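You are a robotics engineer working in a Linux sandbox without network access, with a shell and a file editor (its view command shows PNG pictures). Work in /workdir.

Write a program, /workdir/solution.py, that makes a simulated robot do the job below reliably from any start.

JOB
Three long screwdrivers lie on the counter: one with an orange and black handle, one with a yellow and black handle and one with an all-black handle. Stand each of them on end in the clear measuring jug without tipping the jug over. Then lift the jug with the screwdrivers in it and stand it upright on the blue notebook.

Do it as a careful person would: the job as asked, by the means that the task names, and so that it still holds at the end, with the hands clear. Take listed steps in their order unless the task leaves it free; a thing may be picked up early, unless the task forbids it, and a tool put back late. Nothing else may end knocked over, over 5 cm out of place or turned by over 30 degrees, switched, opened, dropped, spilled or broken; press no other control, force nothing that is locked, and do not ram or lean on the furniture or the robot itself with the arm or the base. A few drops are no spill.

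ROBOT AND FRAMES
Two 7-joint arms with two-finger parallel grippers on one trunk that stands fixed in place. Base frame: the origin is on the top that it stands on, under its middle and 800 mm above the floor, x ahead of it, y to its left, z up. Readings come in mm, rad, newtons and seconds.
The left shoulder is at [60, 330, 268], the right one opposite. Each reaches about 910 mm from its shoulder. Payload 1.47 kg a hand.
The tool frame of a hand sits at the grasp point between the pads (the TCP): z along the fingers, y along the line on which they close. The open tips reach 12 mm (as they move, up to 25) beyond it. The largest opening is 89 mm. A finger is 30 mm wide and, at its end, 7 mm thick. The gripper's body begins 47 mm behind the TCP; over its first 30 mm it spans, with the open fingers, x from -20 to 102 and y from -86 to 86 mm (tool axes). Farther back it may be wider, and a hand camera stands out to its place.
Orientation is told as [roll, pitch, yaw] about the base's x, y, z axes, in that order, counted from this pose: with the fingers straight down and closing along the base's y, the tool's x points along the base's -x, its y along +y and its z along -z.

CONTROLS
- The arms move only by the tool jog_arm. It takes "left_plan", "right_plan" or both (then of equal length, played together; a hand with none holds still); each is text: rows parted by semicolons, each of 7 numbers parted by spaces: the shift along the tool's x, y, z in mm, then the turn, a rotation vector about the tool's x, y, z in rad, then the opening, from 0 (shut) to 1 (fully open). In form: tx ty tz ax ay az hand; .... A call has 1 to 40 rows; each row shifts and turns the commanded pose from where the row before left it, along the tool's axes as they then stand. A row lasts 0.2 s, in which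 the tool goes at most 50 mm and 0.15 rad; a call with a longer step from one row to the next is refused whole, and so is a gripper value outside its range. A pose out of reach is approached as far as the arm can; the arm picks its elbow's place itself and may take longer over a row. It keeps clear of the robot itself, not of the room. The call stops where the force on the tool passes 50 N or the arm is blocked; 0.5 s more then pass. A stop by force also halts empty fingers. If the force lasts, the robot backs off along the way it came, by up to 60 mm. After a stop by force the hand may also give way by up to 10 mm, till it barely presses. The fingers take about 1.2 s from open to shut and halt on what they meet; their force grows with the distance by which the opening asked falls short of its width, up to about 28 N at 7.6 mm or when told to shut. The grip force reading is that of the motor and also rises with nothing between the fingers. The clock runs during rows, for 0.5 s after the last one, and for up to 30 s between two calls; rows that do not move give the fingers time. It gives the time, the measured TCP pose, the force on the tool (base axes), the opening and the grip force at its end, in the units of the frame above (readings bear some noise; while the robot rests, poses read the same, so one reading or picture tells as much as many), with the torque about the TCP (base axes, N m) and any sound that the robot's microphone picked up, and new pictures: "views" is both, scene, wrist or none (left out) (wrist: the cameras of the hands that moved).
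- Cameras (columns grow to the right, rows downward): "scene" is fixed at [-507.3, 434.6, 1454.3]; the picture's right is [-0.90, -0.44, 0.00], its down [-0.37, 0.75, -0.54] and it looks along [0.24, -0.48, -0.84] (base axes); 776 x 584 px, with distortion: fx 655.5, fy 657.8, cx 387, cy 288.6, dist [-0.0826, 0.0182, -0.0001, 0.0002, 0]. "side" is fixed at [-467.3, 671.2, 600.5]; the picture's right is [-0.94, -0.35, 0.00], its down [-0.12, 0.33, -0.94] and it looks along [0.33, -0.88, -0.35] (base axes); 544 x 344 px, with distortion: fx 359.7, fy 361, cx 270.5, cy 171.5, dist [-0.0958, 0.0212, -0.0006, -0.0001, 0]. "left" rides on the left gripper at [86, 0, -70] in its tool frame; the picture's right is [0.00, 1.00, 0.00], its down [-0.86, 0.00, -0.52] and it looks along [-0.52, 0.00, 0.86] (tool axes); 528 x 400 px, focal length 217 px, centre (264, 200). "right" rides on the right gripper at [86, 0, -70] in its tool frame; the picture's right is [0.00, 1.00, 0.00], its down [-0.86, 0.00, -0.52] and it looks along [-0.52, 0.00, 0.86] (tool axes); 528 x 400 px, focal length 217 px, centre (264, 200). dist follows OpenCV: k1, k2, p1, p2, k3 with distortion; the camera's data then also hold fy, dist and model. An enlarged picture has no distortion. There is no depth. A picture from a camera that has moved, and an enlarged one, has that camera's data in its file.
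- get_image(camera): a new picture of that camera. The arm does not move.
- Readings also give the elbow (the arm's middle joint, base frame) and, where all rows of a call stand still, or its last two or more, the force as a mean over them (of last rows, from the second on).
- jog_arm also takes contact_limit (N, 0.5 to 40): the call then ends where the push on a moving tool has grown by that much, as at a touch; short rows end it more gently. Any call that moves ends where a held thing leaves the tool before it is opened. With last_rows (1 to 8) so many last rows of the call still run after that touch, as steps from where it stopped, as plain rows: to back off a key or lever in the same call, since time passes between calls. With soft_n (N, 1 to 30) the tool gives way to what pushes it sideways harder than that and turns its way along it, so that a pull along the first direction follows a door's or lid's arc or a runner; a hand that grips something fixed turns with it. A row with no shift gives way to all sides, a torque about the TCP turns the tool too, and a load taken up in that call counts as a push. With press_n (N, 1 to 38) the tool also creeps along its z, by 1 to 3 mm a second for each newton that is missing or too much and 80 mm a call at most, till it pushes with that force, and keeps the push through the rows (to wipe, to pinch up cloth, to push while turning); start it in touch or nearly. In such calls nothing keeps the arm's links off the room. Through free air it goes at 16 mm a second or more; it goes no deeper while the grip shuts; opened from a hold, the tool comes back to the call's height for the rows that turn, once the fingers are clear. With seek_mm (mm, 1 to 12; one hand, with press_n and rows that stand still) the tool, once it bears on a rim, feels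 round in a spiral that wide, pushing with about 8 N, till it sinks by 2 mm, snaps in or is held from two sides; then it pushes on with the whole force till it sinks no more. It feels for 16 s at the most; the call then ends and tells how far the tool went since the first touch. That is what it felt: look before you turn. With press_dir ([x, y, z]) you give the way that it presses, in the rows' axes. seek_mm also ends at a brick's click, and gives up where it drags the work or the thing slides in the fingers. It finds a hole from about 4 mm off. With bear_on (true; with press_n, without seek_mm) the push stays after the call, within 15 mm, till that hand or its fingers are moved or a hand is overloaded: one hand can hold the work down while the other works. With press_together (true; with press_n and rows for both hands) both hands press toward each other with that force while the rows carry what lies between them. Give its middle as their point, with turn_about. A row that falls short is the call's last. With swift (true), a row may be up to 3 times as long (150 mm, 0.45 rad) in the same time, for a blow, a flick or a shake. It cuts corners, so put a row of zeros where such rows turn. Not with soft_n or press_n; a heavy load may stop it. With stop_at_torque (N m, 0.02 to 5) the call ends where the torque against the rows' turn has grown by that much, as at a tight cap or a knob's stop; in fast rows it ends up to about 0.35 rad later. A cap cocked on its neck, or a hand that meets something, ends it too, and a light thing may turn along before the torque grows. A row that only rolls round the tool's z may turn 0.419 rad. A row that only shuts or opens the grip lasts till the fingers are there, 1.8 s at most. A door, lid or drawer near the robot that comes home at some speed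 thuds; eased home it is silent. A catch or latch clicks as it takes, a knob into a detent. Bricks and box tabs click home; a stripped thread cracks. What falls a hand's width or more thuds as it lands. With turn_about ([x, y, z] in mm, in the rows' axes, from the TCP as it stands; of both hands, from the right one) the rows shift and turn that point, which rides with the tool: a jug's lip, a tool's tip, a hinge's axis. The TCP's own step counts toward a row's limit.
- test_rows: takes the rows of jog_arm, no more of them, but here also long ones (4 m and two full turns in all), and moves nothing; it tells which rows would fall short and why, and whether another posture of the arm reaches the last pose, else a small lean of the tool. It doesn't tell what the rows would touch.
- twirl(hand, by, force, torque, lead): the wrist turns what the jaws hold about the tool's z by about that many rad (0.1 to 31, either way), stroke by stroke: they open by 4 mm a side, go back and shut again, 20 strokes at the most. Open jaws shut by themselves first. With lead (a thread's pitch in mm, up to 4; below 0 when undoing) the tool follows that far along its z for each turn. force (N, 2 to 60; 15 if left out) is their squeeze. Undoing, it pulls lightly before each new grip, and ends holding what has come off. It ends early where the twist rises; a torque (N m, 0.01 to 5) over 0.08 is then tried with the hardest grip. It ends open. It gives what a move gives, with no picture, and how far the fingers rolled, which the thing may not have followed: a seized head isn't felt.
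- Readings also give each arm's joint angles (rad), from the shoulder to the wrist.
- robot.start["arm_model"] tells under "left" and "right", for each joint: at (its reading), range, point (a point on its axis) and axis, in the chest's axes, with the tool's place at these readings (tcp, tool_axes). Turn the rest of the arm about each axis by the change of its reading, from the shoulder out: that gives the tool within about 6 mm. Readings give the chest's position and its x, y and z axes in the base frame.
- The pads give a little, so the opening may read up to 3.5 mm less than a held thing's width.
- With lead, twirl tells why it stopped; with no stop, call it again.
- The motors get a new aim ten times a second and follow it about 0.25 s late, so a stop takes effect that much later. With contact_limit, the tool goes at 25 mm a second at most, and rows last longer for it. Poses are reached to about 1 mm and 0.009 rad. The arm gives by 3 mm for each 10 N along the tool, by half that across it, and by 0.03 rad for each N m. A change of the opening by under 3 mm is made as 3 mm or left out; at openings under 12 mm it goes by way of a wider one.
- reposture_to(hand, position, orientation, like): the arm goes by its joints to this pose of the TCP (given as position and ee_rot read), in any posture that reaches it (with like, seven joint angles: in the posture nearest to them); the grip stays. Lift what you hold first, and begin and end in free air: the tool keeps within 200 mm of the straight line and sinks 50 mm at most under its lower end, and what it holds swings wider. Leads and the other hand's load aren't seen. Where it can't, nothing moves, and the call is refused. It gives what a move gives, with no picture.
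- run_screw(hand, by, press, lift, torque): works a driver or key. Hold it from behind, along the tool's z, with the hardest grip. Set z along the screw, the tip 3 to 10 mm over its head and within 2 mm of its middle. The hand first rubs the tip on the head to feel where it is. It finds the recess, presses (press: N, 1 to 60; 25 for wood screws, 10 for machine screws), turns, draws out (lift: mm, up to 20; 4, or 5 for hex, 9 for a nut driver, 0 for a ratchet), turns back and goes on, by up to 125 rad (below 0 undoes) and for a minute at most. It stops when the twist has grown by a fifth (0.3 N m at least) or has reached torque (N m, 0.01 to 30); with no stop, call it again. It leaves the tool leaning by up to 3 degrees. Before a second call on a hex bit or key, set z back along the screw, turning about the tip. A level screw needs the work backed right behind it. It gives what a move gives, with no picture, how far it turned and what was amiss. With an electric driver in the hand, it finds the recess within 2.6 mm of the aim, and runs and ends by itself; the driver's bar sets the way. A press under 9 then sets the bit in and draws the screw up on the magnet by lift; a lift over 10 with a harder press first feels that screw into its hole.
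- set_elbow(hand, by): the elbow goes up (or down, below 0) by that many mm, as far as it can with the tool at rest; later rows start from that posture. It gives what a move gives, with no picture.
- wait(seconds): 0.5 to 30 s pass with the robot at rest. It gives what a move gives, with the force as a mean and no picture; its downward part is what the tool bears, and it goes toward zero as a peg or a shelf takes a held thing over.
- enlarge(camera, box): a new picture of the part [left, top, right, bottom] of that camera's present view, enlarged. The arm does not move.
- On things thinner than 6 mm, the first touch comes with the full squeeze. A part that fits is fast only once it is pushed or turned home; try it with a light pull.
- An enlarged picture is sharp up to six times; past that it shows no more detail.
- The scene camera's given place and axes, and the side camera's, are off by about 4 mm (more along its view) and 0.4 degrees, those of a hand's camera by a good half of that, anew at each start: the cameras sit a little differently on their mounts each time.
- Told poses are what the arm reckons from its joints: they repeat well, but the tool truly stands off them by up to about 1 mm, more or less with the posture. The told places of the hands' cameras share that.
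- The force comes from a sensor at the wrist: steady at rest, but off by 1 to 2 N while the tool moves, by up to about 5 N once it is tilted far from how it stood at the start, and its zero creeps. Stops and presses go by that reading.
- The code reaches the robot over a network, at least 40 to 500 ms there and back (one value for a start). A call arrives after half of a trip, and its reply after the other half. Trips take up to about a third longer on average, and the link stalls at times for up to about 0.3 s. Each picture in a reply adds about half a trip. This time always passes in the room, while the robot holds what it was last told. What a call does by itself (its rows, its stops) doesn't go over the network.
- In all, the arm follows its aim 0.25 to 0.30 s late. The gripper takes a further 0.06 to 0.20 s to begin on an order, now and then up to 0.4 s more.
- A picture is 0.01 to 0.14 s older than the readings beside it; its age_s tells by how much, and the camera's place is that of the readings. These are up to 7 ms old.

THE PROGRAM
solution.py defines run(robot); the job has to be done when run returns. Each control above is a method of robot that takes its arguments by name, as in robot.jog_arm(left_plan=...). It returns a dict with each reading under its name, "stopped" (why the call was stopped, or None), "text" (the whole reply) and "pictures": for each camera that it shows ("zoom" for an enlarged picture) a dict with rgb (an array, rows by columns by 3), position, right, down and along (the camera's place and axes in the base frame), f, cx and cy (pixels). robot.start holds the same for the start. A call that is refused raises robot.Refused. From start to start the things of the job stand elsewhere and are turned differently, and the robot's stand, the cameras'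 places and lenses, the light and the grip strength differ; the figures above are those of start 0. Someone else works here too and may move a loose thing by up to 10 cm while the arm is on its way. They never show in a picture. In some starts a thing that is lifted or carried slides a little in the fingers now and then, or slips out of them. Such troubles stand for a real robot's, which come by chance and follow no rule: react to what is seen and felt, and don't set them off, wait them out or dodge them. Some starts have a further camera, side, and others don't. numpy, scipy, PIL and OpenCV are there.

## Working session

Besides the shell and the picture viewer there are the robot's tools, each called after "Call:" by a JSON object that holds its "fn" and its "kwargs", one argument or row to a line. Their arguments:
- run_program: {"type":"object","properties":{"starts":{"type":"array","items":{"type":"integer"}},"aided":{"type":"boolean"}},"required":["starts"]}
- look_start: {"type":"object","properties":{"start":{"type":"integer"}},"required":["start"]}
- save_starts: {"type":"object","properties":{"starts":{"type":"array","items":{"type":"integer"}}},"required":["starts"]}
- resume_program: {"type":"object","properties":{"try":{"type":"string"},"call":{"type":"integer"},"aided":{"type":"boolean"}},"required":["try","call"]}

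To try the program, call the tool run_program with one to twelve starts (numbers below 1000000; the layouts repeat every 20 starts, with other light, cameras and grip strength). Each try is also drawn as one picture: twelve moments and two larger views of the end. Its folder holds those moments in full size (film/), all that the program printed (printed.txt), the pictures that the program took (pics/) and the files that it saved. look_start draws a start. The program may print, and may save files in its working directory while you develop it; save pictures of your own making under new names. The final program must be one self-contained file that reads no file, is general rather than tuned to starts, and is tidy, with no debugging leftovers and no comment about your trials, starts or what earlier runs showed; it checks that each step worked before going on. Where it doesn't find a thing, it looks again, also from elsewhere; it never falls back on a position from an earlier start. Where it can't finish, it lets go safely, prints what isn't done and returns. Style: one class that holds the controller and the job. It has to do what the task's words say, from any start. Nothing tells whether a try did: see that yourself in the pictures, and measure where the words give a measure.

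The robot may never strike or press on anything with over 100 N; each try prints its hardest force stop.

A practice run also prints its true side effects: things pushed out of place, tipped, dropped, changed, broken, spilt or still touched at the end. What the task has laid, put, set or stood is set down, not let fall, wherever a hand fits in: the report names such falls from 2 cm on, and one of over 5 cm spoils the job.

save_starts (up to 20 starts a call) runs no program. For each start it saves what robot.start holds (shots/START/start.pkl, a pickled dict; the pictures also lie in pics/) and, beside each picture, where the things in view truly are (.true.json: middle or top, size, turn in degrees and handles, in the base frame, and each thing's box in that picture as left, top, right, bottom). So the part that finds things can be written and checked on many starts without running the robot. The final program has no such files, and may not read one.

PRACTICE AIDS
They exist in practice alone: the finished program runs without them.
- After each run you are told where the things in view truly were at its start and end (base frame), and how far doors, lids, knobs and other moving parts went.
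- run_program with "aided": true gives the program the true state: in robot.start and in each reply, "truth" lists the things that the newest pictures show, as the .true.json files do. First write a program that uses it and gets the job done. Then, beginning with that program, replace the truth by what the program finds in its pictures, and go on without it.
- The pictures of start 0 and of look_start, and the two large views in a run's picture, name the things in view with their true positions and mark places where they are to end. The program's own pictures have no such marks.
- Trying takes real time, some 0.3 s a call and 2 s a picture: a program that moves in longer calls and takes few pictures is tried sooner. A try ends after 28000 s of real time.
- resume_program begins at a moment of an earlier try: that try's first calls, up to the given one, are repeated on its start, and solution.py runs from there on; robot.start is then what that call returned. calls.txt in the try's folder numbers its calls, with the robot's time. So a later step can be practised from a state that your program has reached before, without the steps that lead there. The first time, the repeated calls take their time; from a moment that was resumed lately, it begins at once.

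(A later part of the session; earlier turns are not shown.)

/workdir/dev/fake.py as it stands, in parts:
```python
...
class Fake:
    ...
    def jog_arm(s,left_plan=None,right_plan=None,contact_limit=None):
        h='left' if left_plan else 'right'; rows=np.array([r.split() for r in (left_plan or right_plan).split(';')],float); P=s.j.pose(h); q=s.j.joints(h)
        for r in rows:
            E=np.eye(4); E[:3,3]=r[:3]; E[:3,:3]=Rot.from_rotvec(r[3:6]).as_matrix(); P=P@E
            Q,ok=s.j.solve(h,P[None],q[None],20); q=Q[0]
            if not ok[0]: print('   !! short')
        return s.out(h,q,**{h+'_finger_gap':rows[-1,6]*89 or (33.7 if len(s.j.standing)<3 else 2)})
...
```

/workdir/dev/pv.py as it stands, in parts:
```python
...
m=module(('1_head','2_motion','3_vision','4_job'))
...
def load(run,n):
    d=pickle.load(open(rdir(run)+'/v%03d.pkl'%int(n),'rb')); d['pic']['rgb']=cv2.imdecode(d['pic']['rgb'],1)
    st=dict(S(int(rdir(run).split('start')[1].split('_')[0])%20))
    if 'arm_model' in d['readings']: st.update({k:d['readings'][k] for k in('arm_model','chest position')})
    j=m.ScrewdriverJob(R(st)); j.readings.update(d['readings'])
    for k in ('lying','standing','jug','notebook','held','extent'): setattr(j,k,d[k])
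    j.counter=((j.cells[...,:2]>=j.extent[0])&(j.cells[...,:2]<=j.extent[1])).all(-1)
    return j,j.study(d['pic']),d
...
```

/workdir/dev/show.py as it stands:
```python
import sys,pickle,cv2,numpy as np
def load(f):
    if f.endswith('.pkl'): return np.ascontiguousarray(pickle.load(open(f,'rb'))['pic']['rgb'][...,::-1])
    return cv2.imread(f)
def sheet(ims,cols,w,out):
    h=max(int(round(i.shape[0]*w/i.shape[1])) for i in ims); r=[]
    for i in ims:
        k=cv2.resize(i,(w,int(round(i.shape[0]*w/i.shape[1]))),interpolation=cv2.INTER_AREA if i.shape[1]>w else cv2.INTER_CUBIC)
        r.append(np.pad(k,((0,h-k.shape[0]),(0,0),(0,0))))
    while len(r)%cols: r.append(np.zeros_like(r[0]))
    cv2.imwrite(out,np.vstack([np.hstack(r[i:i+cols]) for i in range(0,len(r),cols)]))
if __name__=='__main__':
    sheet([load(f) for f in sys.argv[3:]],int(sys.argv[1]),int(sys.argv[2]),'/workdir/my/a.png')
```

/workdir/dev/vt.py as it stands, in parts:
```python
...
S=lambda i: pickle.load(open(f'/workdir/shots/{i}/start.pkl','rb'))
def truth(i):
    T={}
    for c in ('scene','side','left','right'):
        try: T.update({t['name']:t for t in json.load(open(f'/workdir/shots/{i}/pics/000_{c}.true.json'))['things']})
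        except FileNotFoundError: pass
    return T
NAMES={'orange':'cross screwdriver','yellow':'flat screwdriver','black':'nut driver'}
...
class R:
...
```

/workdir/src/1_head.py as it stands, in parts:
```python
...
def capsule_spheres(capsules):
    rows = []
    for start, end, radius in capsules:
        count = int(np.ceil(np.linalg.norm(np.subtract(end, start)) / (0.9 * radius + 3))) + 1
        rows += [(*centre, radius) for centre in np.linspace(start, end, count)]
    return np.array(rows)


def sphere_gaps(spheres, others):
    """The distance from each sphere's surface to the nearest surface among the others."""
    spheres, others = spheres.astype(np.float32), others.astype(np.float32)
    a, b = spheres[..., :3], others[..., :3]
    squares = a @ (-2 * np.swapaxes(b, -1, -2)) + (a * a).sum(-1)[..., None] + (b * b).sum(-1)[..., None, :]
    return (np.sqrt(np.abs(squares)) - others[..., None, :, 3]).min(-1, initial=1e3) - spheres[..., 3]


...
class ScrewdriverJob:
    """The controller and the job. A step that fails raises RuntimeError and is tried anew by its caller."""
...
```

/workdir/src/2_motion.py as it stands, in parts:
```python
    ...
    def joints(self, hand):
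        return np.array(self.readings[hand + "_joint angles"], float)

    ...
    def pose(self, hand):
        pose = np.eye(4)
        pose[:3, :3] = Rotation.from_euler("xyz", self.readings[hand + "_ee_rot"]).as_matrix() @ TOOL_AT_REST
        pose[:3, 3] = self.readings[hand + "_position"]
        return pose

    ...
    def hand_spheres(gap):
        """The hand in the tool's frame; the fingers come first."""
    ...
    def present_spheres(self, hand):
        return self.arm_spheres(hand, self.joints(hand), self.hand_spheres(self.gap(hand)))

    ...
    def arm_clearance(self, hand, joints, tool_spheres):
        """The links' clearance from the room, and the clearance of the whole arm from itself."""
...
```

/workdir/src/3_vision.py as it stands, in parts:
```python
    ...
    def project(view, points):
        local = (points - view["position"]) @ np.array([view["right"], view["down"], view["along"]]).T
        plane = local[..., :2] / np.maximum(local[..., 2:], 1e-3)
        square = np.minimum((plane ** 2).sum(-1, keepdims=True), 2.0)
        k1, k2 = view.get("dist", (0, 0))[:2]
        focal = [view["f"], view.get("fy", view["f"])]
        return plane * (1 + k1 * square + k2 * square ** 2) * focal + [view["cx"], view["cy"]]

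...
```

View /workdir/my/a.png

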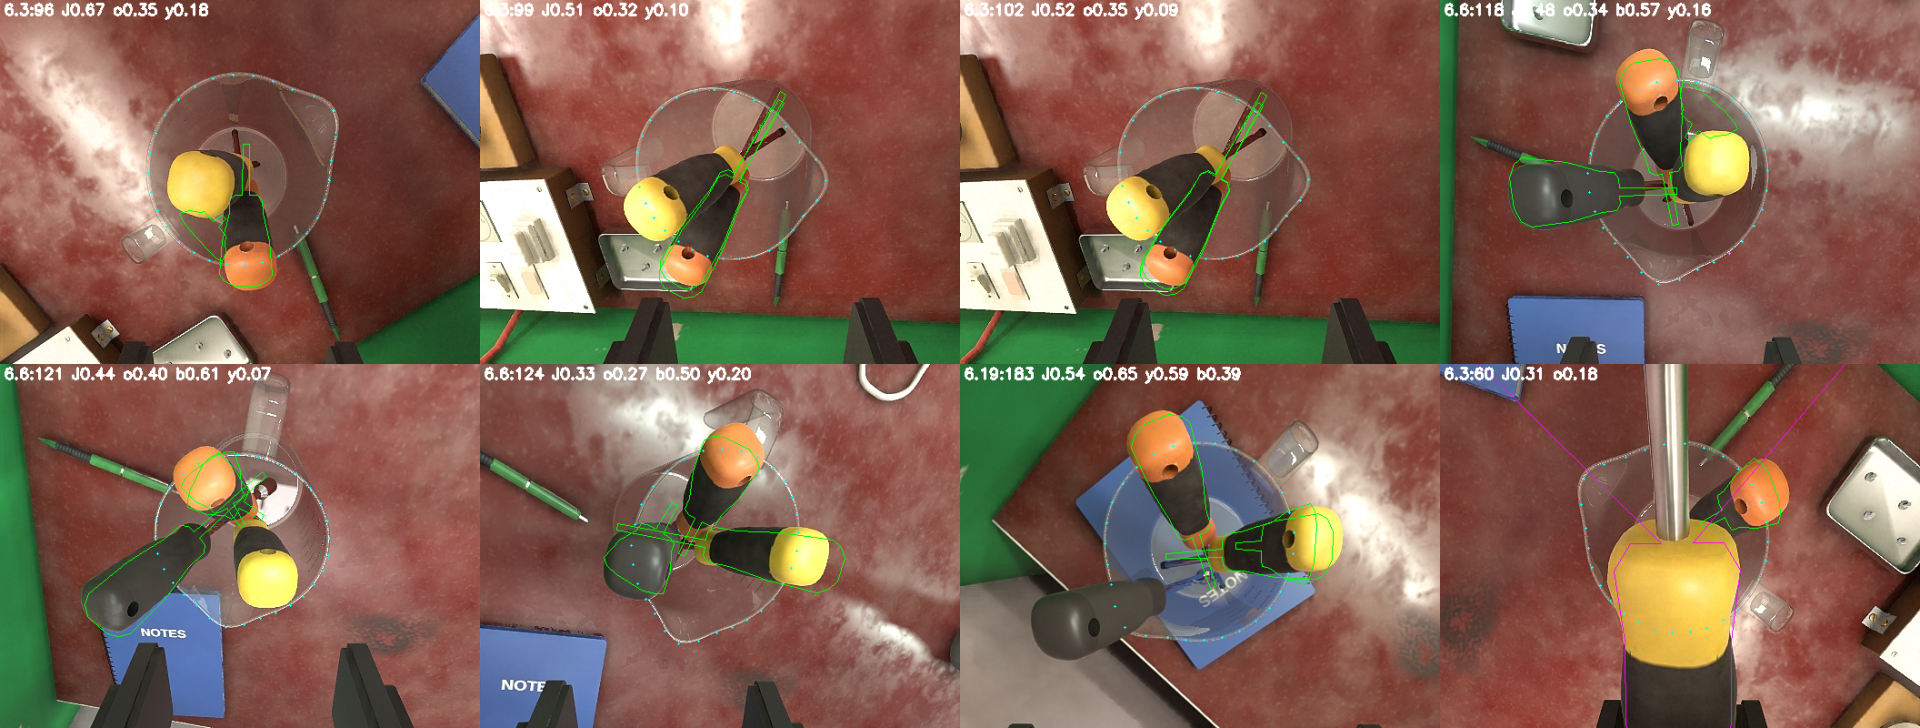

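```bash
cd /workdir && python dev/pv.py 6.3 96p 99p 102p 6.6:118p 121p 124p 6.19:183p 6.3:60p
```

```text
(no output)
```

View /workdir/my/a.png

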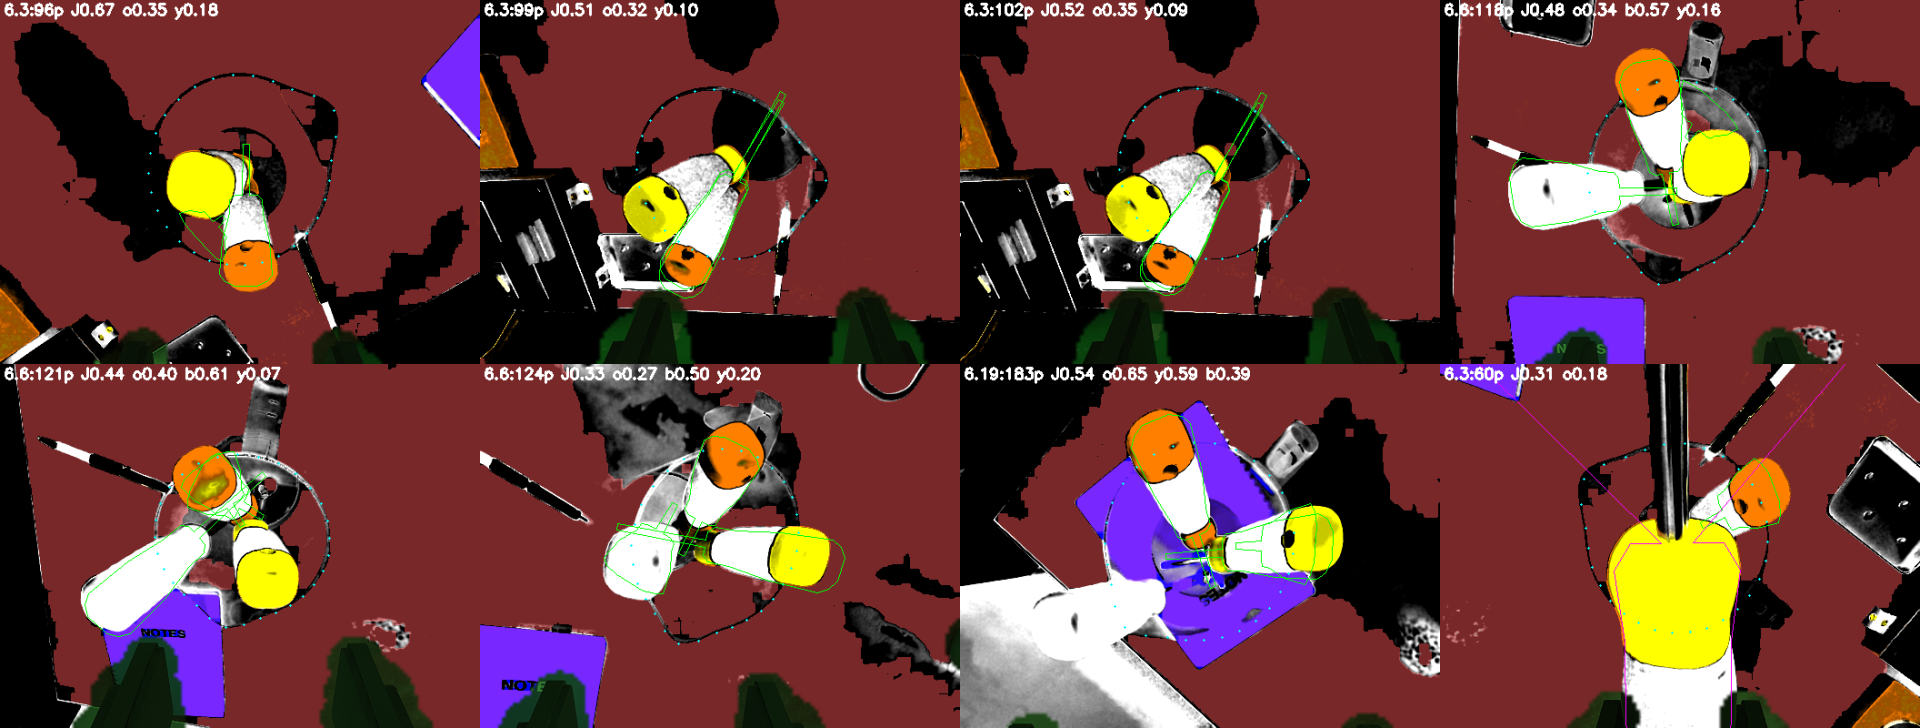

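```bash
cd /workdir && sed -n '/TASK black 103/,/TASK yellow 161/p' runs/006_start3/log.txt | grep -vE "get_image|plan look" | cut -c1-210 | grep -vE "^[0-9]+ rep" | head -50; tail -8 runs/006_start6/log.txt | cut -c1-250; tail -3 runs/006_start6/calls.txt | cut -c1-400
```

```text
TASK black 103
104 jog l pick_up/set_opening [520. 479. 312.] gap 88.8 F [-0.2, 0.1, 0.0] T [-0.02, -0.04, 0.02]  rows 1 lim None  
   survey 107 ['black'] [black grip [ 1.  1. -0.] tip [ 0. -0. -0.] ] [jug [1. 1.] yaw 0 z 0/0 tilt 0] nb [-4.  0.] [745, 885]
   plan pick_up 21 [2.7, 3.0, 3.1]
113 jog l pick_up/set_opening [164. 427. 116.] gap 61.5 F [-0.3, 0.2, 0.1] T [-0.03, -0.03, 0.01]  rows 1 lim None  
   lying 114 0.75 [black grip [-8.  6. -0.] tip [-8.  6. -0.] ] vs belief [black grip [ 1.  1. -0.] tip [ 0. -0. -0.] ]
115 jog l pick_up/glide [164. 427. 116.] gap 61.5 F [-0.3, 0.2, 0.1] T [-0.03, -0.03, 0.0]  rows 1 lim None  
SETBACK RuntimeError('the black screwdriver has moved')
TASK black 115
116 jog l pick_up/set_opening [164. 427. 116.] gap 88.8 F [-0.2, 0.3, 0.0] T [-0.04, -0.02, 0.01]  rows 1 lim None  
   survey 120 ['black'] [black grip [ 1.  1. -0.] tip [ 1.  1. -0.] ] [jug [1. 1.] yaw 0 z 0/0 tilt 0] nb [-4.  0.] [745, 885]
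   plan pick_up 21 [2.1, 2.2, 2.5]
SETBACK NoWay('the left arm finds no way')
TASK black 129
   survey 133 ['black'] [black grip [-2.  3. -0.] tip [-1.  5. -0.] ] [jug [1. 1.] yaw 0 z 0/0 tilt 0] nb [-4.  0.] [745, 885]
   plan pick_up 21 [2.5, 3.0, 3.2]
138 jog l pick_up/set_opening [167. 424. 117.] gap 61.5 F [-0.2, 0.3, 0.0] T [-0.03, -0.02, 0.01]  rows 1 lim None  
   lying 139 0.71 [black grip [-2.  1. -0.] tip [-1.  2. -0.] ] vs belief [black grip [-2.  3. -0.] tip [-1.  5. -0.] ]
140 jog l pick_up/glide [159. 430. 100.] gap 61.5 F [-0.2, -0.2, -0.4] T [0.04, 0.0, 0.0]  rows 4 lim None  
141 jog l pick_up/glide [159. 430. 100.] gap 61.5 F [-0.2, -0.1, -0.5] T [0.03, 0.0, 0.0]  rows 20 lim 5  
   lying 142 0.72 [black grip [-2.  1. -0.] tip [-1.  2. -0.] ] vs belief [black grip [-2.  3. -0.] tip [-1.  5. -0.] ]
143 jog l pick_up/set_opening [158. 430. 100.] gap 0.0 F [-0.3, 0.0, 0.0] T [0.0, -0.03, 0.0]  rows 1 lim None  
144 jog l pick_up/set_opening [158. 430. 100.] gap 62.5 F [-0.2, 0.0, 0.0] T [0.0, -0.02, 0.01]  rows 1 lim None  
145 jog l pick_up/glide [167. 424. 117.] gap 62.5 F [0.3, -0.1, 0.0] T [0.02, 0.05, 0.01]  rows 1 lim None  
SETBACK RuntimeError('the black screwdriver is not between the fingers')
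TASK black 145
146 jog l pick_up/set_opening [167. 425. 117.] gap 88.8 F [0.0, -0.1, 0.0] T [0.02, 0.02, 0.0]  rows 1 lim None  
   survey 150 ['black'] [black grip [-2.  4. -0.] tip [-2.  4. -0.] ] [jug [1. 1.] yaw 0 z 0/0 tilt 0] nb [-4.  0.] [745, 885]
   plan pick_up 18 [2.7, 2.8, 2.8]
154 jog l pick_up/set_opening [179. 417. 116.] gap 62.0 F [-0.2, 0.0, -0.1] T [0.0, -0.02, 0.0]  rows 1 lim None  
   lying 155 0.74 [black grip [-10.   7.  -0.] tip [-10.   6.  -0.] ] vs belief [black grip [-2.  4. -0.] tip [-2.  4. -0.] ]
156 jog l pick_up/glide [159. 428.  78.] gap 62.0 F [-0.1, -0.1, 0.1] T [0.01, -0.01, 0.0]  rows 4 lim None  
157 jog l pick_up/glide [160. 428.  78.] gap 62.0 F [-0.2, 0.0, 0.2] T [0.0, -0.01, 0.0]  rows 14 lim 5  
   lying 158 0.73 [black grip [-8.  7. -0.] tip [-10.   4.  -0.] ] vs belief [black grip [-2.  4. -0.] tip [-2.  4. -0.] ]
159 jog l pick_up/set_opening [160. 428.  78.] gap 0.0 F [-0.2, 0.0, 0.2] T [0.01, -0.02, 0.0]  rows 1 lim None  
160 jog l pick_up/set_opening [160. 428.  78.] gap 61.2 F [-0.1, 0.0, 0.1] T [0.01, 0.0, 0.01]  rows 1 lim None  
161 jog l pick_up/glide [179. 416. 117.] gap 61.2 F [0.0, 0.3, -0.2] T [-0.04, 0.01, 0.02]  rows 2 lim None  
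SETBACK RuntimeError('the black screwdriver is not between the fingers')
TASK yellow 161
   survey 307 [] [jug [0. 0.] yaw 0 z 0/0 tilt 0] nb [2. 5.] [745, 485]
SETBACK RuntimeError('the yellow is not found')
TASK yellow 307
   plan park 23 [0.8, 0.9, 0.9]
308 rep l take_hand/park [-22. -58. 514.] gap 88.6 F [-0.2, 0.3, 0.0] T [0.0, -0.04, 0.0]  dq 0.01  
309 rep l take_hand/park [110.  88. 606.] gap 88.6 F [0.0, 0.0, 0.5] T [-0.02, -0.07, 0.01]  dq 0.01  
310 rep l take_hand/park [-142.  124.  554.] gap 88.6 F [0.1, 0.6, -0.2] T [-0.06, 0.03, 0.03]  dq 0.21 STOP stopped (right hand): the arm was blocked; the commanded pose is now the measured one 
SETBACK RuntimeError('stopped (right hand): the arm was blocked; the commanded pose is now the measured one')
307 618.2 s reposture_to
308 620.5 s reposture_to
309 622.5 s reposture_to
```

```bash
cd /workdir && ls runs/00[2-4]*/pics | head -70 | tr '\n' ' '; python - <<'E'
import sys; sys.path.insert(0,'dev')
from vt import *
for i in (0,2,3,7,11):
    T=truth(i); print(i,[(T[n]['size'],T[n]['foot_top_z']) for n in NAMES.values()])
print(T['flat screwdriver']); print(list(T))
E
```

```text
runs/002_start9/pics: 000_left.json 000_left.png 000_right.json 000_right.png 000_scene.json 000_scene.png 000_side.json 000_side.png 001_zoom.json 001_zoom.png 002_zoom.json 002_zoom.png 004_left.json 004_left.png 005_zoom.json 005_zoom.png 008_left.json 008_left.png 009_zoom.json 009_zoom.png 010_zoom.json 010_zoom.png 011_zoom.json 011_zoom.png 022_left.json 022_left.png 023_side.json 023_side.png 024_zoom.json 024_zoom.png  runs/003_start9/pics: 000_left.json 000_left.png 000_right.json 000_right.png 000_scene.json 000_scene.png 000_side.json 000_side.png 005_zoom.json 005_zoom.png 007_zoom.json 007_zoom.png 009_zoom.json 009_zoom.png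 012_zoom.json 012_zoom.png  runs/004_start9/pics: 000_left.json 000_left.png 000_right.json 000_right.png 000_scene.json 000_scene.png 000_side.json 000_side.png 0 [([204.0, 34.0, 31.0], [0.0, 31.0]), ([214.0, 34.0, 31.0], [0.0, 31.0]), ([229.0, 34.0, 30.0], [0.0, 30.0])]
2 [([204.0, 34.0, 31.0], [0.0, 31.0]), ([214.0, 34.0, 31.0], [0.0, 31.0]), ([229.0, 34.0, 30.0], [0.0, 30.0])]
3 [([204.0, 34.0, 31.0], [0.0, 31.0]), ([214.0, 34.0, 31.0], [0.0, 31.0]), ([229.0, 34.0, 30.0], [0.0, 30.0])]
7 [([204.0, 34.0, 31.0], [-17.0, 48.0]), ([214.0, 34.0, 31.0], [0.0, 31.0]), ([229.0, 34.0, 30.0], [0.0, 30.0])]
11 [([204.0, 34.0, 31.0], [0.0, 31.0]), ([214.0, 34.0, 31.0], [0.0, 31.0]), ([229.0, 34.0, 30.0], [0.0, 30.0])]
{'name': 'flat screwdriver', 'centre': [140.0, 432.0, 15.0], 'size': [214.0, 34.0, 31.0], 'yaw': 170.0, 'tilt': 0, 'foot_top_z': [0.0, 31.0], 'handles': [[199.0, 422.0, 15.0]], 'box': [463, 0, 524, 78]}
['cross screwdriver', 'measuring jug', 'flat screwdriver', 'nut driver', 'notebook', '60 watt test bulb', "shut inverter's cover screw", "test lamp's white plug", 'test lamp cord', "shut inverter's mains plug", 'test lamp', 'shut inverter power switch', 'counter test board fuse']
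```

```bash
cd /workdir && cat runs/006_start6/printed.txt | tail -5; ls runs/006_start6/film | tail -20 | tr '\n' ' '; head -5 runs/006_start3/calls.txt; cat dev/base.py | head -60
```

```text
Setback: the yellow is not found.
Setback: the yellow is not found.
Setback: stopped (right hand): the arm was blocked; the commanded pose is now the measured one.
Not done: the yellow screwdriver does not stand in the jug; the jug does not stand on the notebook.
calls 310 clock 622.5 real 838
00_0s.png 01_81s.png 02_186s.png 03_314s.png 04_373s.png 05_422s.png 06_463s.png 07_508s.png 08_540s.png 09_566s.png 10_592s.png 11_623s.png 1 7.7 s reposture_to
2 9.3 s reposture_to
3 10.8 s reposture_to
4 13.2 s reposture_to
5 13.3 s get_image
import numpy as np, cv2, pickle
from scipy.spatial.transform import Rotation as Rot
R0 = np.diag([-1.0, 1.0, -1.0])
np.set_printoptions(precision=3, suppress=True, linewidth=200)
def unit(v):
    v = np.asarray(v, float); return v / np.linalg.norm(v)
def frame(z, x):
    z = unit(z); x = np.asarray(x, float); x = unit(x - z * (x @ z))
    return np.column_stack([x, np.cross(z, x), z])
def rpy(R):
    return Rot.from_matrix(R @ R0).as_euler('xyz')
class Base:
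    def __init__(s, robot):
        s.r = robot; s.last = robot.start; s.open = {'left': 1.0, 'right': 1.0}; s.n = 0
        s.truth = {t['name']: t for t in robot.start.get('truth', [])} if isinstance(robot.start.get('truth'), list) else {}
    def take(s, rep):
        if 'left_position' in rep: s.last = rep
        t = rep.get('truth')
        if t:
            if isinstance(t, dict): t = t['things']
            for x in t: s.truth[x['name']] = x
        return rep
    def pose(s, h):
        return np.array(s.last[h + '_position'], float), Rot.from_euler('xyz', s.last[h + '_ee_rot']).as_matrix() @ R0
    def rows(s, h, way, step=40, turn=0.12, grip=None):
        p, R = s.pose(h); out = []
        g = s.open[h] if grip is None else grip
        for q, Q in way:
            q = np.asarray(q, float); Q = R if Q is None else Q
            w = Rot.from_matrix(R.T @ Q).as_rotvec()
            n = int(max(1, np.ceil(np.linalg.norm(q - p) / step), np.ceil(np.linalg.norm(w) / turn)))
            d = (q - p) / n; dR = Rot.from_rotvec(w / n).as_matrix()
            for i in range(n):
                out.append([*(R.T @ d), *(w / n), g]); R = R @ dR
            p = q
        return out
    def jog(s, h, rows, **k):
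        for i in range(0, len(rows), 40):
            txt = '; '.join(' '.join('%.4f' % v for v in r) for r in rows[i:i + 40])
            rep = s.take(s.r.jog_arm(**{h + '_plan': txt}, **k))
            if rep['stopped']: print('STOP', rep['stopped']); break
        s.open[h] = rows[-1][6]
        return rep
    def move(s, h, p, R=None, step=40, turn=0.12, grip=None, **k):
        rep = s.jog(h, s.rows(h, [(p, R)], step, turn, grip), **k)
        q, Q = s.pose(h)
        print('move', np.array(p), 'err', q - p, 'rot', 0 if R is None else round(float(np.linalg.norm(Rot.from_matrix(Q.T @ R).as_rotvec())), 3), 'q', s.last[h + '_joint angles'], 'F', s.last[h + '_wrist_force'], 'T', s.last[h + '_torque'], 'gap', s.last[h + '_finger_gap'])
        return rep
    def grip(s, h, g):
        rep = s.jog(h, [[0, 0, 0, 0, 0, 0, g]])
        print('grip', g, s.last[h + '_finger_gap'], s.last[h + '_grip_force'], 'F', s.last[h + '_wrist_force'])
        return rep
    def save(s, name, pic):
        pickle.dump(dict(pic=pic, truth=dict(s.truth), last={k: v for k, v in s.last.items() if k not in ('pictures', 'truth')}), open(name + '.pkl', 'wb'))
    def shot(s, cam, name):
        rep = s.take(s.r.get_image(camera=cam)); s.save(name, rep['pictures'][cam]); return rep['pictures'][cam]
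    def zoom(s, cam, pic, P, half, name):
        d = np.asarray(P) - pic['position']; z = d @ pic['along']
        u = pic['cx'] + pic['f'] * (d @ pic['right']) / z; v = pic['cy'] + pic['f'] * (d @ pic['down']) / z
        r = half * pic['f'] / z; H, W = pic['rgb'].shape[:2]
```

View /workdir/runs/006_start6/film.png

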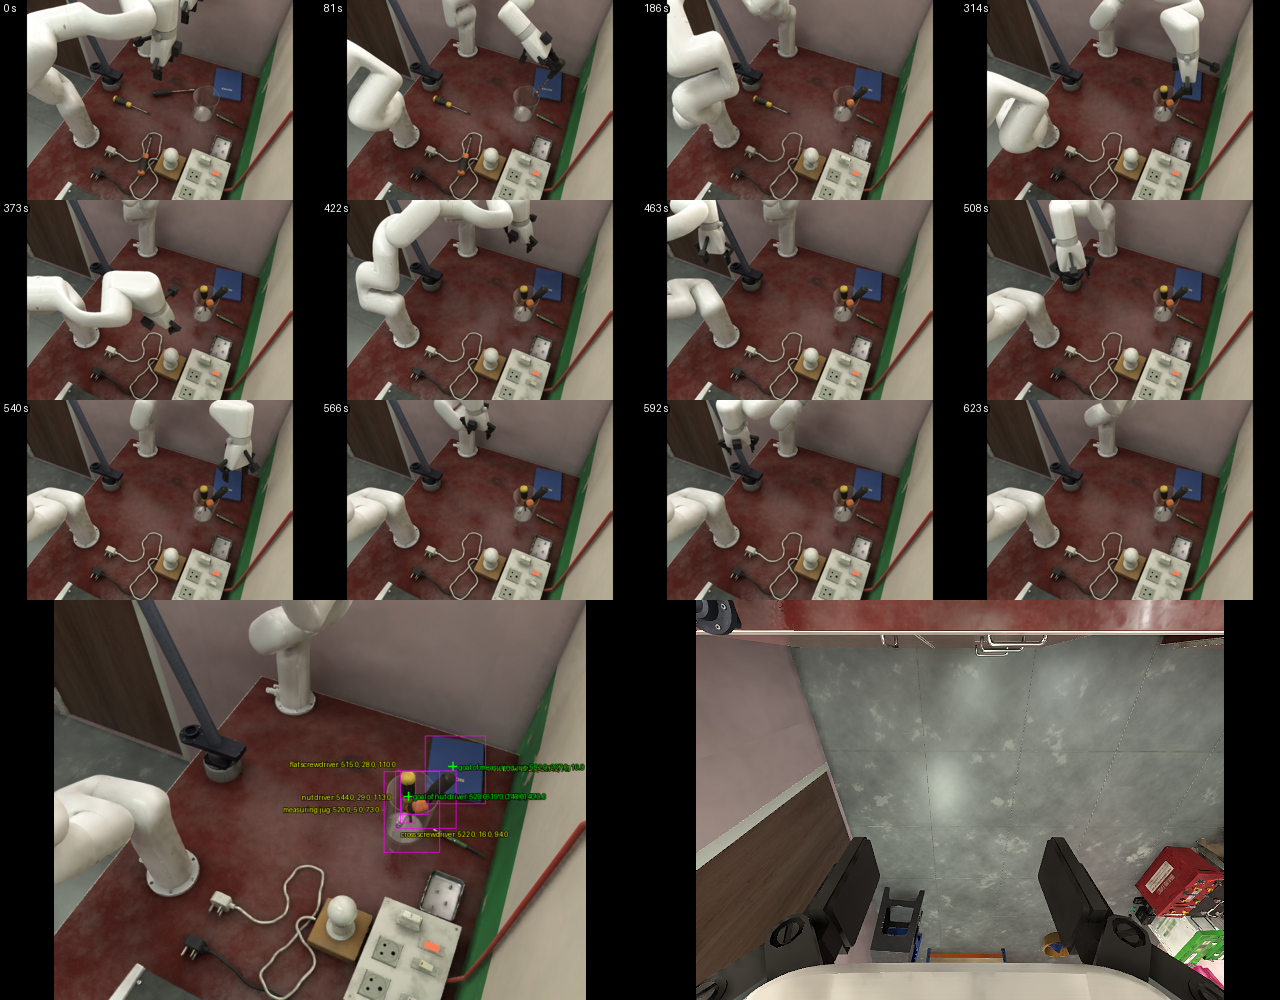

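```bash
cd /workdir && cat src/1_head.py src/2_motion.py src/3_vision.py src/4_job.py > solution.py && cat >> solution.py <<'E'

def run(robot):
    import pickle
    st = dict(robot.start)
    print(list(st))
    print(st['text'][:900])
    pickle.dump({k: v for k, v in st.items() if k != 'pictures'}, open('state.pkl', 'wb'))
    for c in ('scene', 'left'):
        robot.get_image(camera=c)
    try: robot.get_image(camera='side')
    except robot.Refused as e: print(e)
E
```

```text
(no output)
```

Call:
{"fn": "resume_program", "kwargs": {
  "try": "006_start6",
  "call": 310,
  "aided": true
}}

```text
refused: call: 1 to 309 in that try
```

Call:
{"fn": "resume_program", "kwargs": {
  "try": "006_start6",
  "call": 309,
  "aided": true
}}

```text
start 6: the program ran to its end; ended at 621 s after 3 calls; force stops 0; side effects: none; picture: runs/007_start6/film.png
truly, at the start (base frame, mm): cross screwdriver middle [362.0, -295.0, 15.0], turned 102.0 degrees; measuring jug middle [520.0, 5.0, 73.0], turned -90.0 degrees; flat screwdriver middle [175.0, -89.0, 15.0], turned 0.0 degrees; nut driver middle [336.0, 86.0, 15.0], turned 32.0 degrees; notebook middle [592.0, 267.0, 7.0], turned -170.0 degrees; 60 watt test bulb middle [480.0, -300.0, 96.0], turned 180.0 degrees; counter test board fuse middle [610.0, -238.0, 70.0], turned -90.0 degrees; test lamp middle [480.0, -300.0, 34.0], turned 180.0 degrees
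truly, at the end (base frame, mm): cross screwdriver middle [521.0, 16.0, 94.0], turned 120.0 degrees; measuring jug middle [520.0, 5.0, 73.0], turned -90.0 degrees; flat screwdriver middle [515.0, 28.0, 110.0], turned 57.0 degrees; nut driver middle [544.0, 29.0, 113.0], turned -163.0 degrees; notebook middle [592.0, 267.0, 7.0], turned -170.0 degrees
truly, parts that move: right counter socket switch turns from -11 (shut) to 11 (open) degrees: -11 at the start, -11 to -11 on the way, -11 at the end; left counter socket switch turns from -11 (shut) to 11 (open) degrees: -11 at the start, -11 to -11 on the way, -11 at the end
['stopped', 'text', 'clock', 'left_position', 'left_ee_rot', 'left_wrist_force', 'left_torque', 'left_finger_gap', 'left_grip_force', 'left_joint angles', 'left_elbow', 'right_position', 'right_ee_rot', 'right_wrist_force', 'right_torque', 'right_finger_gap', 'right_grip_force', 'right_joint angles', 'right_elbow', 'the left wrist leant on something, up to 38 N', 'chest position', 'chest axes', 'stops so far', 'stopped (right hand)', 'truth', 'pictures', 'arm_model']
clock: 618.8
left_position: [-141.8, 152.0, 572.9]
left_ee_rot: [-0.442, -0.042, -2.355]
left_wrist_force: [0.5, -0.4, 0.5]
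left_torque: [0.01, 0.01, 0.02]
left_finger_gap: 88.6
left_grip_force: 0.1
left_joint angles: [0.59, 0.836, 2.52, 1.466, -0.208, 2.019, -2.436]
left_elbow: [199.9, 199.8, 496.2]
right_position: [-239.4, -330.2, 398.1]
right_ee_rot: [0.002, 0.003, 3.142]
right_wrist_force: [0.6, 1.1, -0.3]
right_torque: [-0.16, 0.09, 0.0]
right_finger_gap: 88.9
right_grip_force: 0.0
right_joint angles: [1.74, -0.976, 0.682, 2.005, 0.588, 1.929, 2.396]
right_elbow: [64.0, -552.0, 466.1]
the left wrist leant on something, up to 38 N
chest position: [-0.0, -0.1, 268.1]
chest axes: [[1.0, 0.0, -0.0001], [0.0, 1.0, 0.0], [0.0001, 0.0, 1.0]]
stops so far: 1
stopped (right hand): the arm was blocked; the commanded pose is now the measured one
```

```bash
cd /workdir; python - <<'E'
import sys; sys.path.insert(0,'dev')
from pv import *
st=pickle.load(open('runs/007_start6/state.pkl','rb'))
s=dict(S(6)); s.update(st)
j=m.ScrewdriverJob(R(s))
sp=j.present_spheres('left'); mast=m.capsule_spheres(m.MAST_CAPSULES)
g=m.sphere_gaps(sp,mast); k=np.argsort(g)[:5]; print(np.c_[sp[k],g[k],k], j.arms['left']['first'])
for p in ('scene','side'):
    if p in s['pictures']: print(p,s['pictures'][p]['position'])
print(j.pose('left'))
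print(j.arm_clearance('left',j.joints('left')[None],j.hand_spheres(89)) if 0 else '')
E
ls runs/007_start6/pics; sed -n '/TASK yellow 307/,$p' runs/006_start6/log.txt | cut -c1-100; grep -n REFUSED runs/006_start*/log.txt | cut -c1-300
```

```text
[[-136.78   89.43  676.14   22.     42.81   76.  ]
 [ -58.89   82.59  801.     44.     45.49   40.  ]
 [-143.37   94.94  658.08   22.     47.92   75.  ]
 [ -68.77   90.86  773.9    42.     55.05   41.  ]
 [ -78.64   99.13  746.81   42.     57.99   42.  ]] [ 0  7 11 19 22 32 38 44]
scene [ 602.  -660.8  998.6]
side [  414.9 -1282.1   795.9]
[[   0.71    0.63   -0.33 -141.8 ]
 [   0.71   -0.65    0.28  152.  ]
 [  -0.04   -0.43   -0.9   572.9 ]
 [   0.      0.      0.      1.  ]]

356_scene.json
356_scene.png
357_left.json
357_left.png
358_side.json
358_side.png
TASK yellow 307
   plan park 23 [0.8, 0.9, 0.9]
308 rep l take_hand/park [-22. -58. 514.] gap 88.6 F [-0.2, 0.3, 0.0] T [0.0, -0.04, 0.0]  dq 0.01  
309 rep l take_hand/park [110.  88. 606.] gap 88.6 F [0.0, 0.0, 0.5] T [-0.02, -0.07, 0.01]  dq 0.01
310 rep l take_hand/park [-142.  124.  554.] gap 88.6 F [0.1, 0.6, -0.2] T [-0.06, 0.03, 0.03]  dq 0
SETBACK RuntimeError('stopped (right hand): the arm was blocked; the commanded pose is now the measu
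runs/006_start16/log.txt:127:103 reposture_to REFUSED it found no way there; nothing moved
runs/006_start16/log.txt:156:124 reposture_to REFUSED it found no way there; nothing moved
runs/006_start19/log.txt:119:95 reposture_to REFUSED it found no way there; nothing moved
runs/006_start19/log.txt:120:96 reposture_to REFUSED it found no way there; nothing moved
runs/006_start19/log.txt:123:99 reposture_to REFUSED it found no way there; nothing moved
runs/006_start3/log.txt:144:110 reposture_to REFUSED it found no way there; nothing moved
runs/006_start3/log.txt:159:122 reposture_to REFUSED it found no way there; nothing moved
runs/006_start3/log.txt:160:123 reposture_to REFUSED it found no way there; nothing moved
runs/006_start3/log.txt:162:125 reposture_to REFUSED it found no way there; nothing moved
runs/006_start3/log.txt:164:127 reposture_to REFUSED it found no way there; nothing moved
runs/006_start3/log.txt:165:128 reposture_to REFUSED it found no way there; nothing moved
runs/006_start3/log.txt:166:129 reposture_to REFUSED it found no way there; nothing moved
runs/006_start3/log.txt:176:136 reposture_to REFUSED it found no way there; nothing moved
runs/006_start6/log.txt:116:92 reposture_to REFUSED it found no way there; nothing moved
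runs/006_start7/log.txt:72:57 reposture_to REFUSED it found no way there; nothing moved
runs/006_start7/log.txt:74:59 reposture_to REFUSED it found no way there; nothing moved
runs/006_start7/log.txt:84:66 reposture_to REFUSED it found no way there; nothing moved
runs/006_start7/log.txt:133:105 reposture_to REFUSED it found no way there; nothing moved
runs/006_start7/log.txt:140:109 reposture_to REFUSED it found no way there; nothing moved
runs/006_start7/log.txt:181:141 reposture_to REFUSED it found no way there; nothing moved
runs/006_start7/log.txt:182:142 reposture_to REFUSED it found no way there; nothing moved
runs/006_start7/log.txt:191:148 reposture_to REFUSED it found no way there; nothing moved
runs/006_start7/log.txt:239:187 reposture_to REFUSED it found no way there; nothing moved
runs/006_start7/log.txt:242:190 reposture_to REFUSED it found no way there; nothing moved
```

```bash
cd /workdir && python - <<'E'
import sys; sys.path.insert(0,'dev')
from pv import *
st=pickle.load(open('runs/007_start6/state.pkl','rb'))
s=dict(S(6)); s.update(st)
j=m.ScrewdriverJob(R(s))
d=json.load(open('runs/007_start6/pics/358_side.json')); print(d)
v={k:np.array(x) if isinstance(x,list) else x for k,x in S(6)['pictures']['side'].items()}
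im=cv2.imread('runs/007_start6/pics/358_side.png'); im=cv2.resize(im,None,fx=2,fy=2)
for sp,c in ((m.capsule_spheres(m.MAST_CAPSULES),(0,255,0)),(j.present_spheres('left'),(255,255,0))):
    for p in sp:
        q=j.project(v,p[:3])*2; r=2*p[3]*v['f']/np.linalg.norm(p[:3]-v['position']); cv2.circle(im,tuple(q.astype(int).tolist()),int(r),c,1)
cv2.imwrite('my/a.png',im)
E
```

```text
{'position': [414.9, -1282.1, 795.9], 'right': [0.9985, 0.0552, 0.0], 'down': [0.0253, -0.4574, -0.8889], 'along': [-0.0491, 0.8876, -0.4581], 'f': 428.4, 'cx': 270.5, 'cy': 171.5, 'fy': 430.0, 'dist': [-0.0958, 0.0212, -0.0006, -0.0001, 0], 'model': 'radial', 'age_s': 0.05}
```

View /workdir/my/a.png

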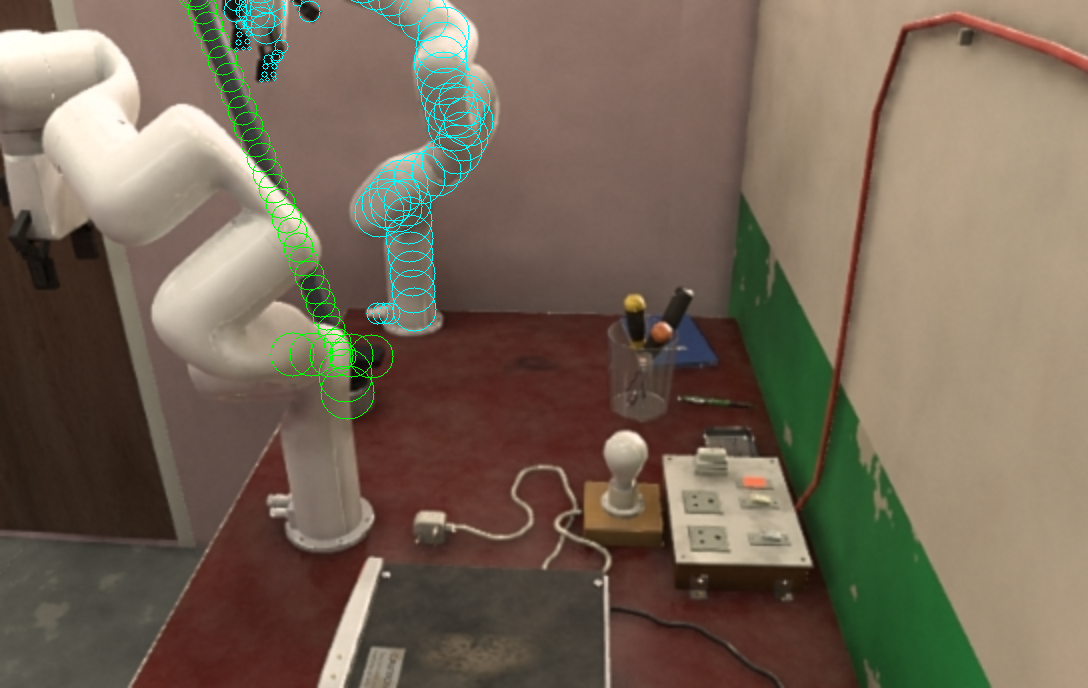

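```bash
cd /workdir && python - <<'E'
import sys; sys.path.insert(0,'dev')
from pv import *
ims=[]
for i in range(20):
    s=S(i); j=m.ScrewdriverJob(R(s))
    for c in ('scene','side'):
        if c not in s['pictures']: continue
        v=s['pictures'][c]; q=j.project(v,np.array([-170,0,800.])); H,W=v['rgb'].shape[:2]
        if -20<q[0]<W+20 and -20<q[1]<H+20 and (np.array([-170,0,800.])-v['position'])@v['along']>100:
            im=np.ascontiguousarray(v['rgb'][...,::-1])
            for p in m.capsule_spheres(m.MAST_CAPSULES)[::2]:
                q=j.project(v,p[:3]); r=p[3]*v['f']/np.linalg.norm(p[:3]-v['position']); cv2.circle(im,tuple(q.astype(int).tolist()),int(r),(0,255,0),1)
            print(i,c,v['position']); ims.append(im)
sheet(ims[:6],3,600,'my/a.png')
E
```

```text
0 scene [-507.3  434.6 1454.3]
5 scene [-255.   364.6 1187.9]
7 side [-1362.3   411.1   906.7]
8 side [-1216.9   550.9   816.7]
11 scene [-860.9  495.9 1021.8]
12 side [-1342.3   527.2   658.9]
19 side [  423.4 -1304.6   848.7]
```

View /workdir/my/a.png

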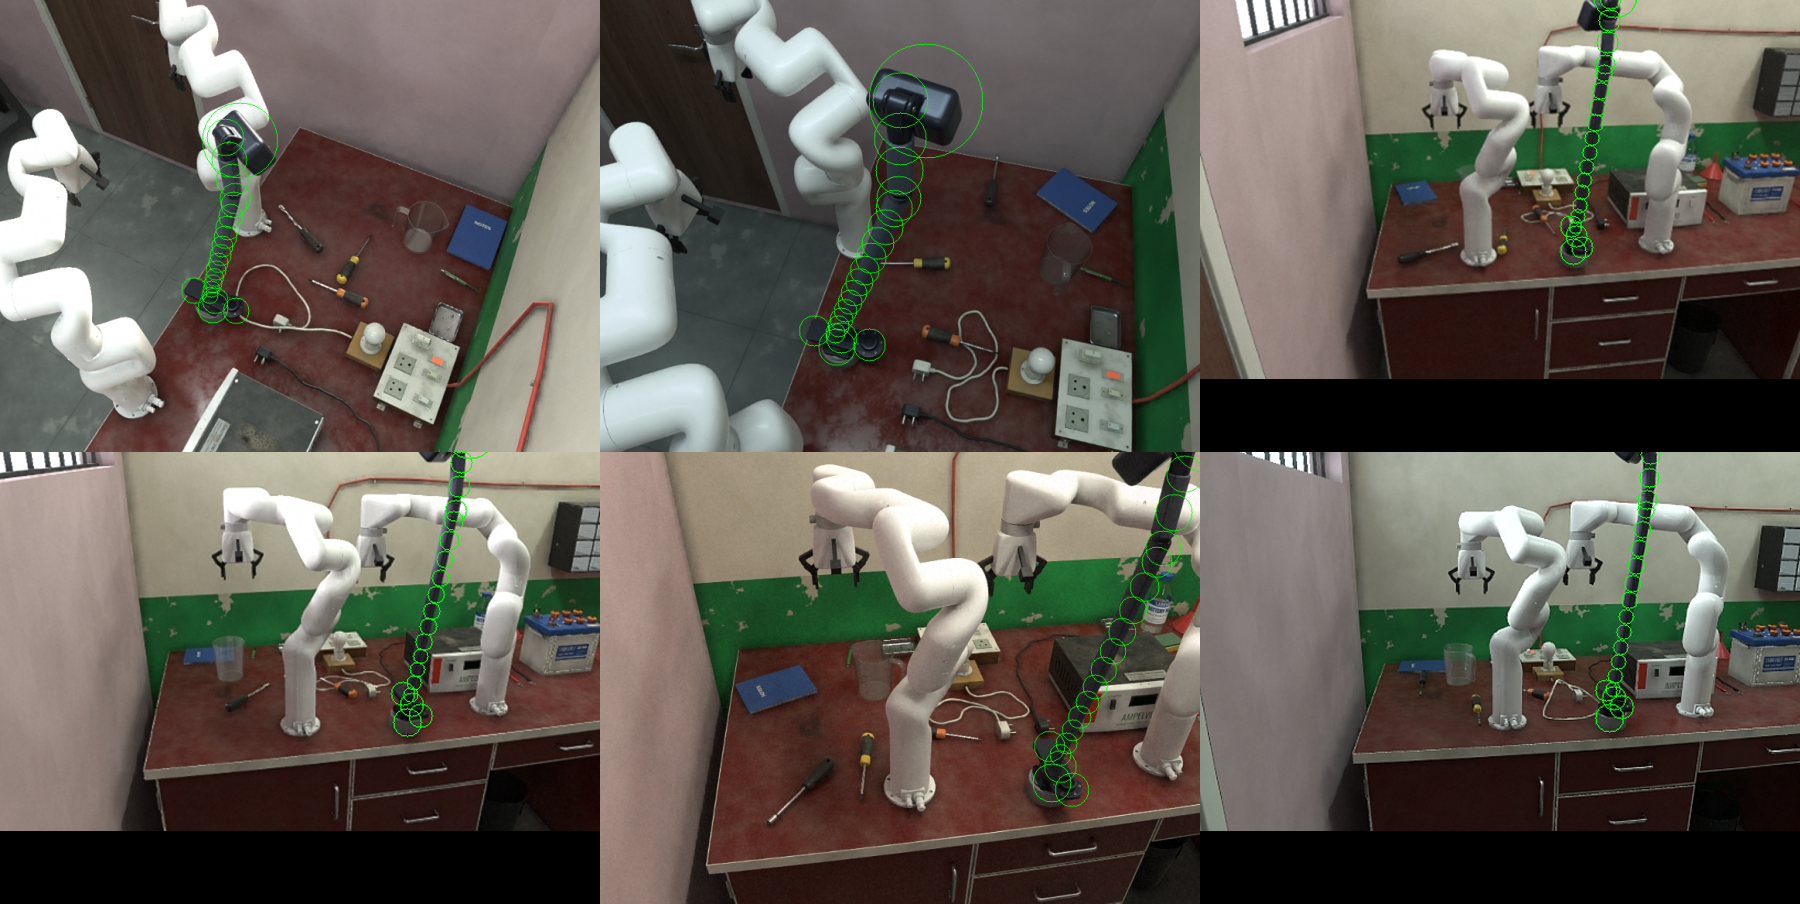

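```bash
cd /workdir && sed -n '128,134p' runs/006_start3/calls.txt; cat src/1_head.py src/2_motion.py src/3_vision.py src/4_job.py > solution.py && cat >> solution.py <<'E'

def run(robot):
    import pickle
    j = ScrewdriverJob(robot) if 'scene' in robot.start.get('pictures', {}) else None
    if j is None:
        robot.start['pictures'] = robot.get_image(camera='scene')['pictures']; j = ScrewdriverJob(robot)
    print(j.pose('left').round(2), j.joints('left'))
    R = j.pose('left')[:3, :3]
    d = np.array([0, 0, -6.]) @ R
    r = robot.test_rows(left_plan='; '.join('%.2f %.2f %.2f 0 0 0 0.7' % tuple(d) for _ in range(14)))
    print(r['text']); print([k for k in r if 'left' in k or 'right' in k])
    d = np.array([6., -6, -3.]) @ R
    r = robot.test_rows(left_plan='; '.join('%.2f %.2f %.2f 0 0 0 0.7' % tuple(d) for _ in range(14)))
    print(r['text']); print([k for k in r if 'left' in k or 'right' in k])
    d = np.array([0, 0, -6.]) @ R
    r = robot.jog_arm(left_plan='; '.join('%.2f %.2f %.2f 0 0 0 0.7' % tuple(d) for _ in range(8)))
    print(r['text'])
    pickle.dump({k: v for k, v in r.items() if k != 'pictures'}, open('state.pkl', 'wb'))
E
```

```text
128 215.1 s reposture_to
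129 217.1 s reposture_to
130 218.6 s jog_arm
131 218.7 s get_image
132 219.9 s jog_arm
133 220.7 s jog_arm
134 220.8 s get_image
```

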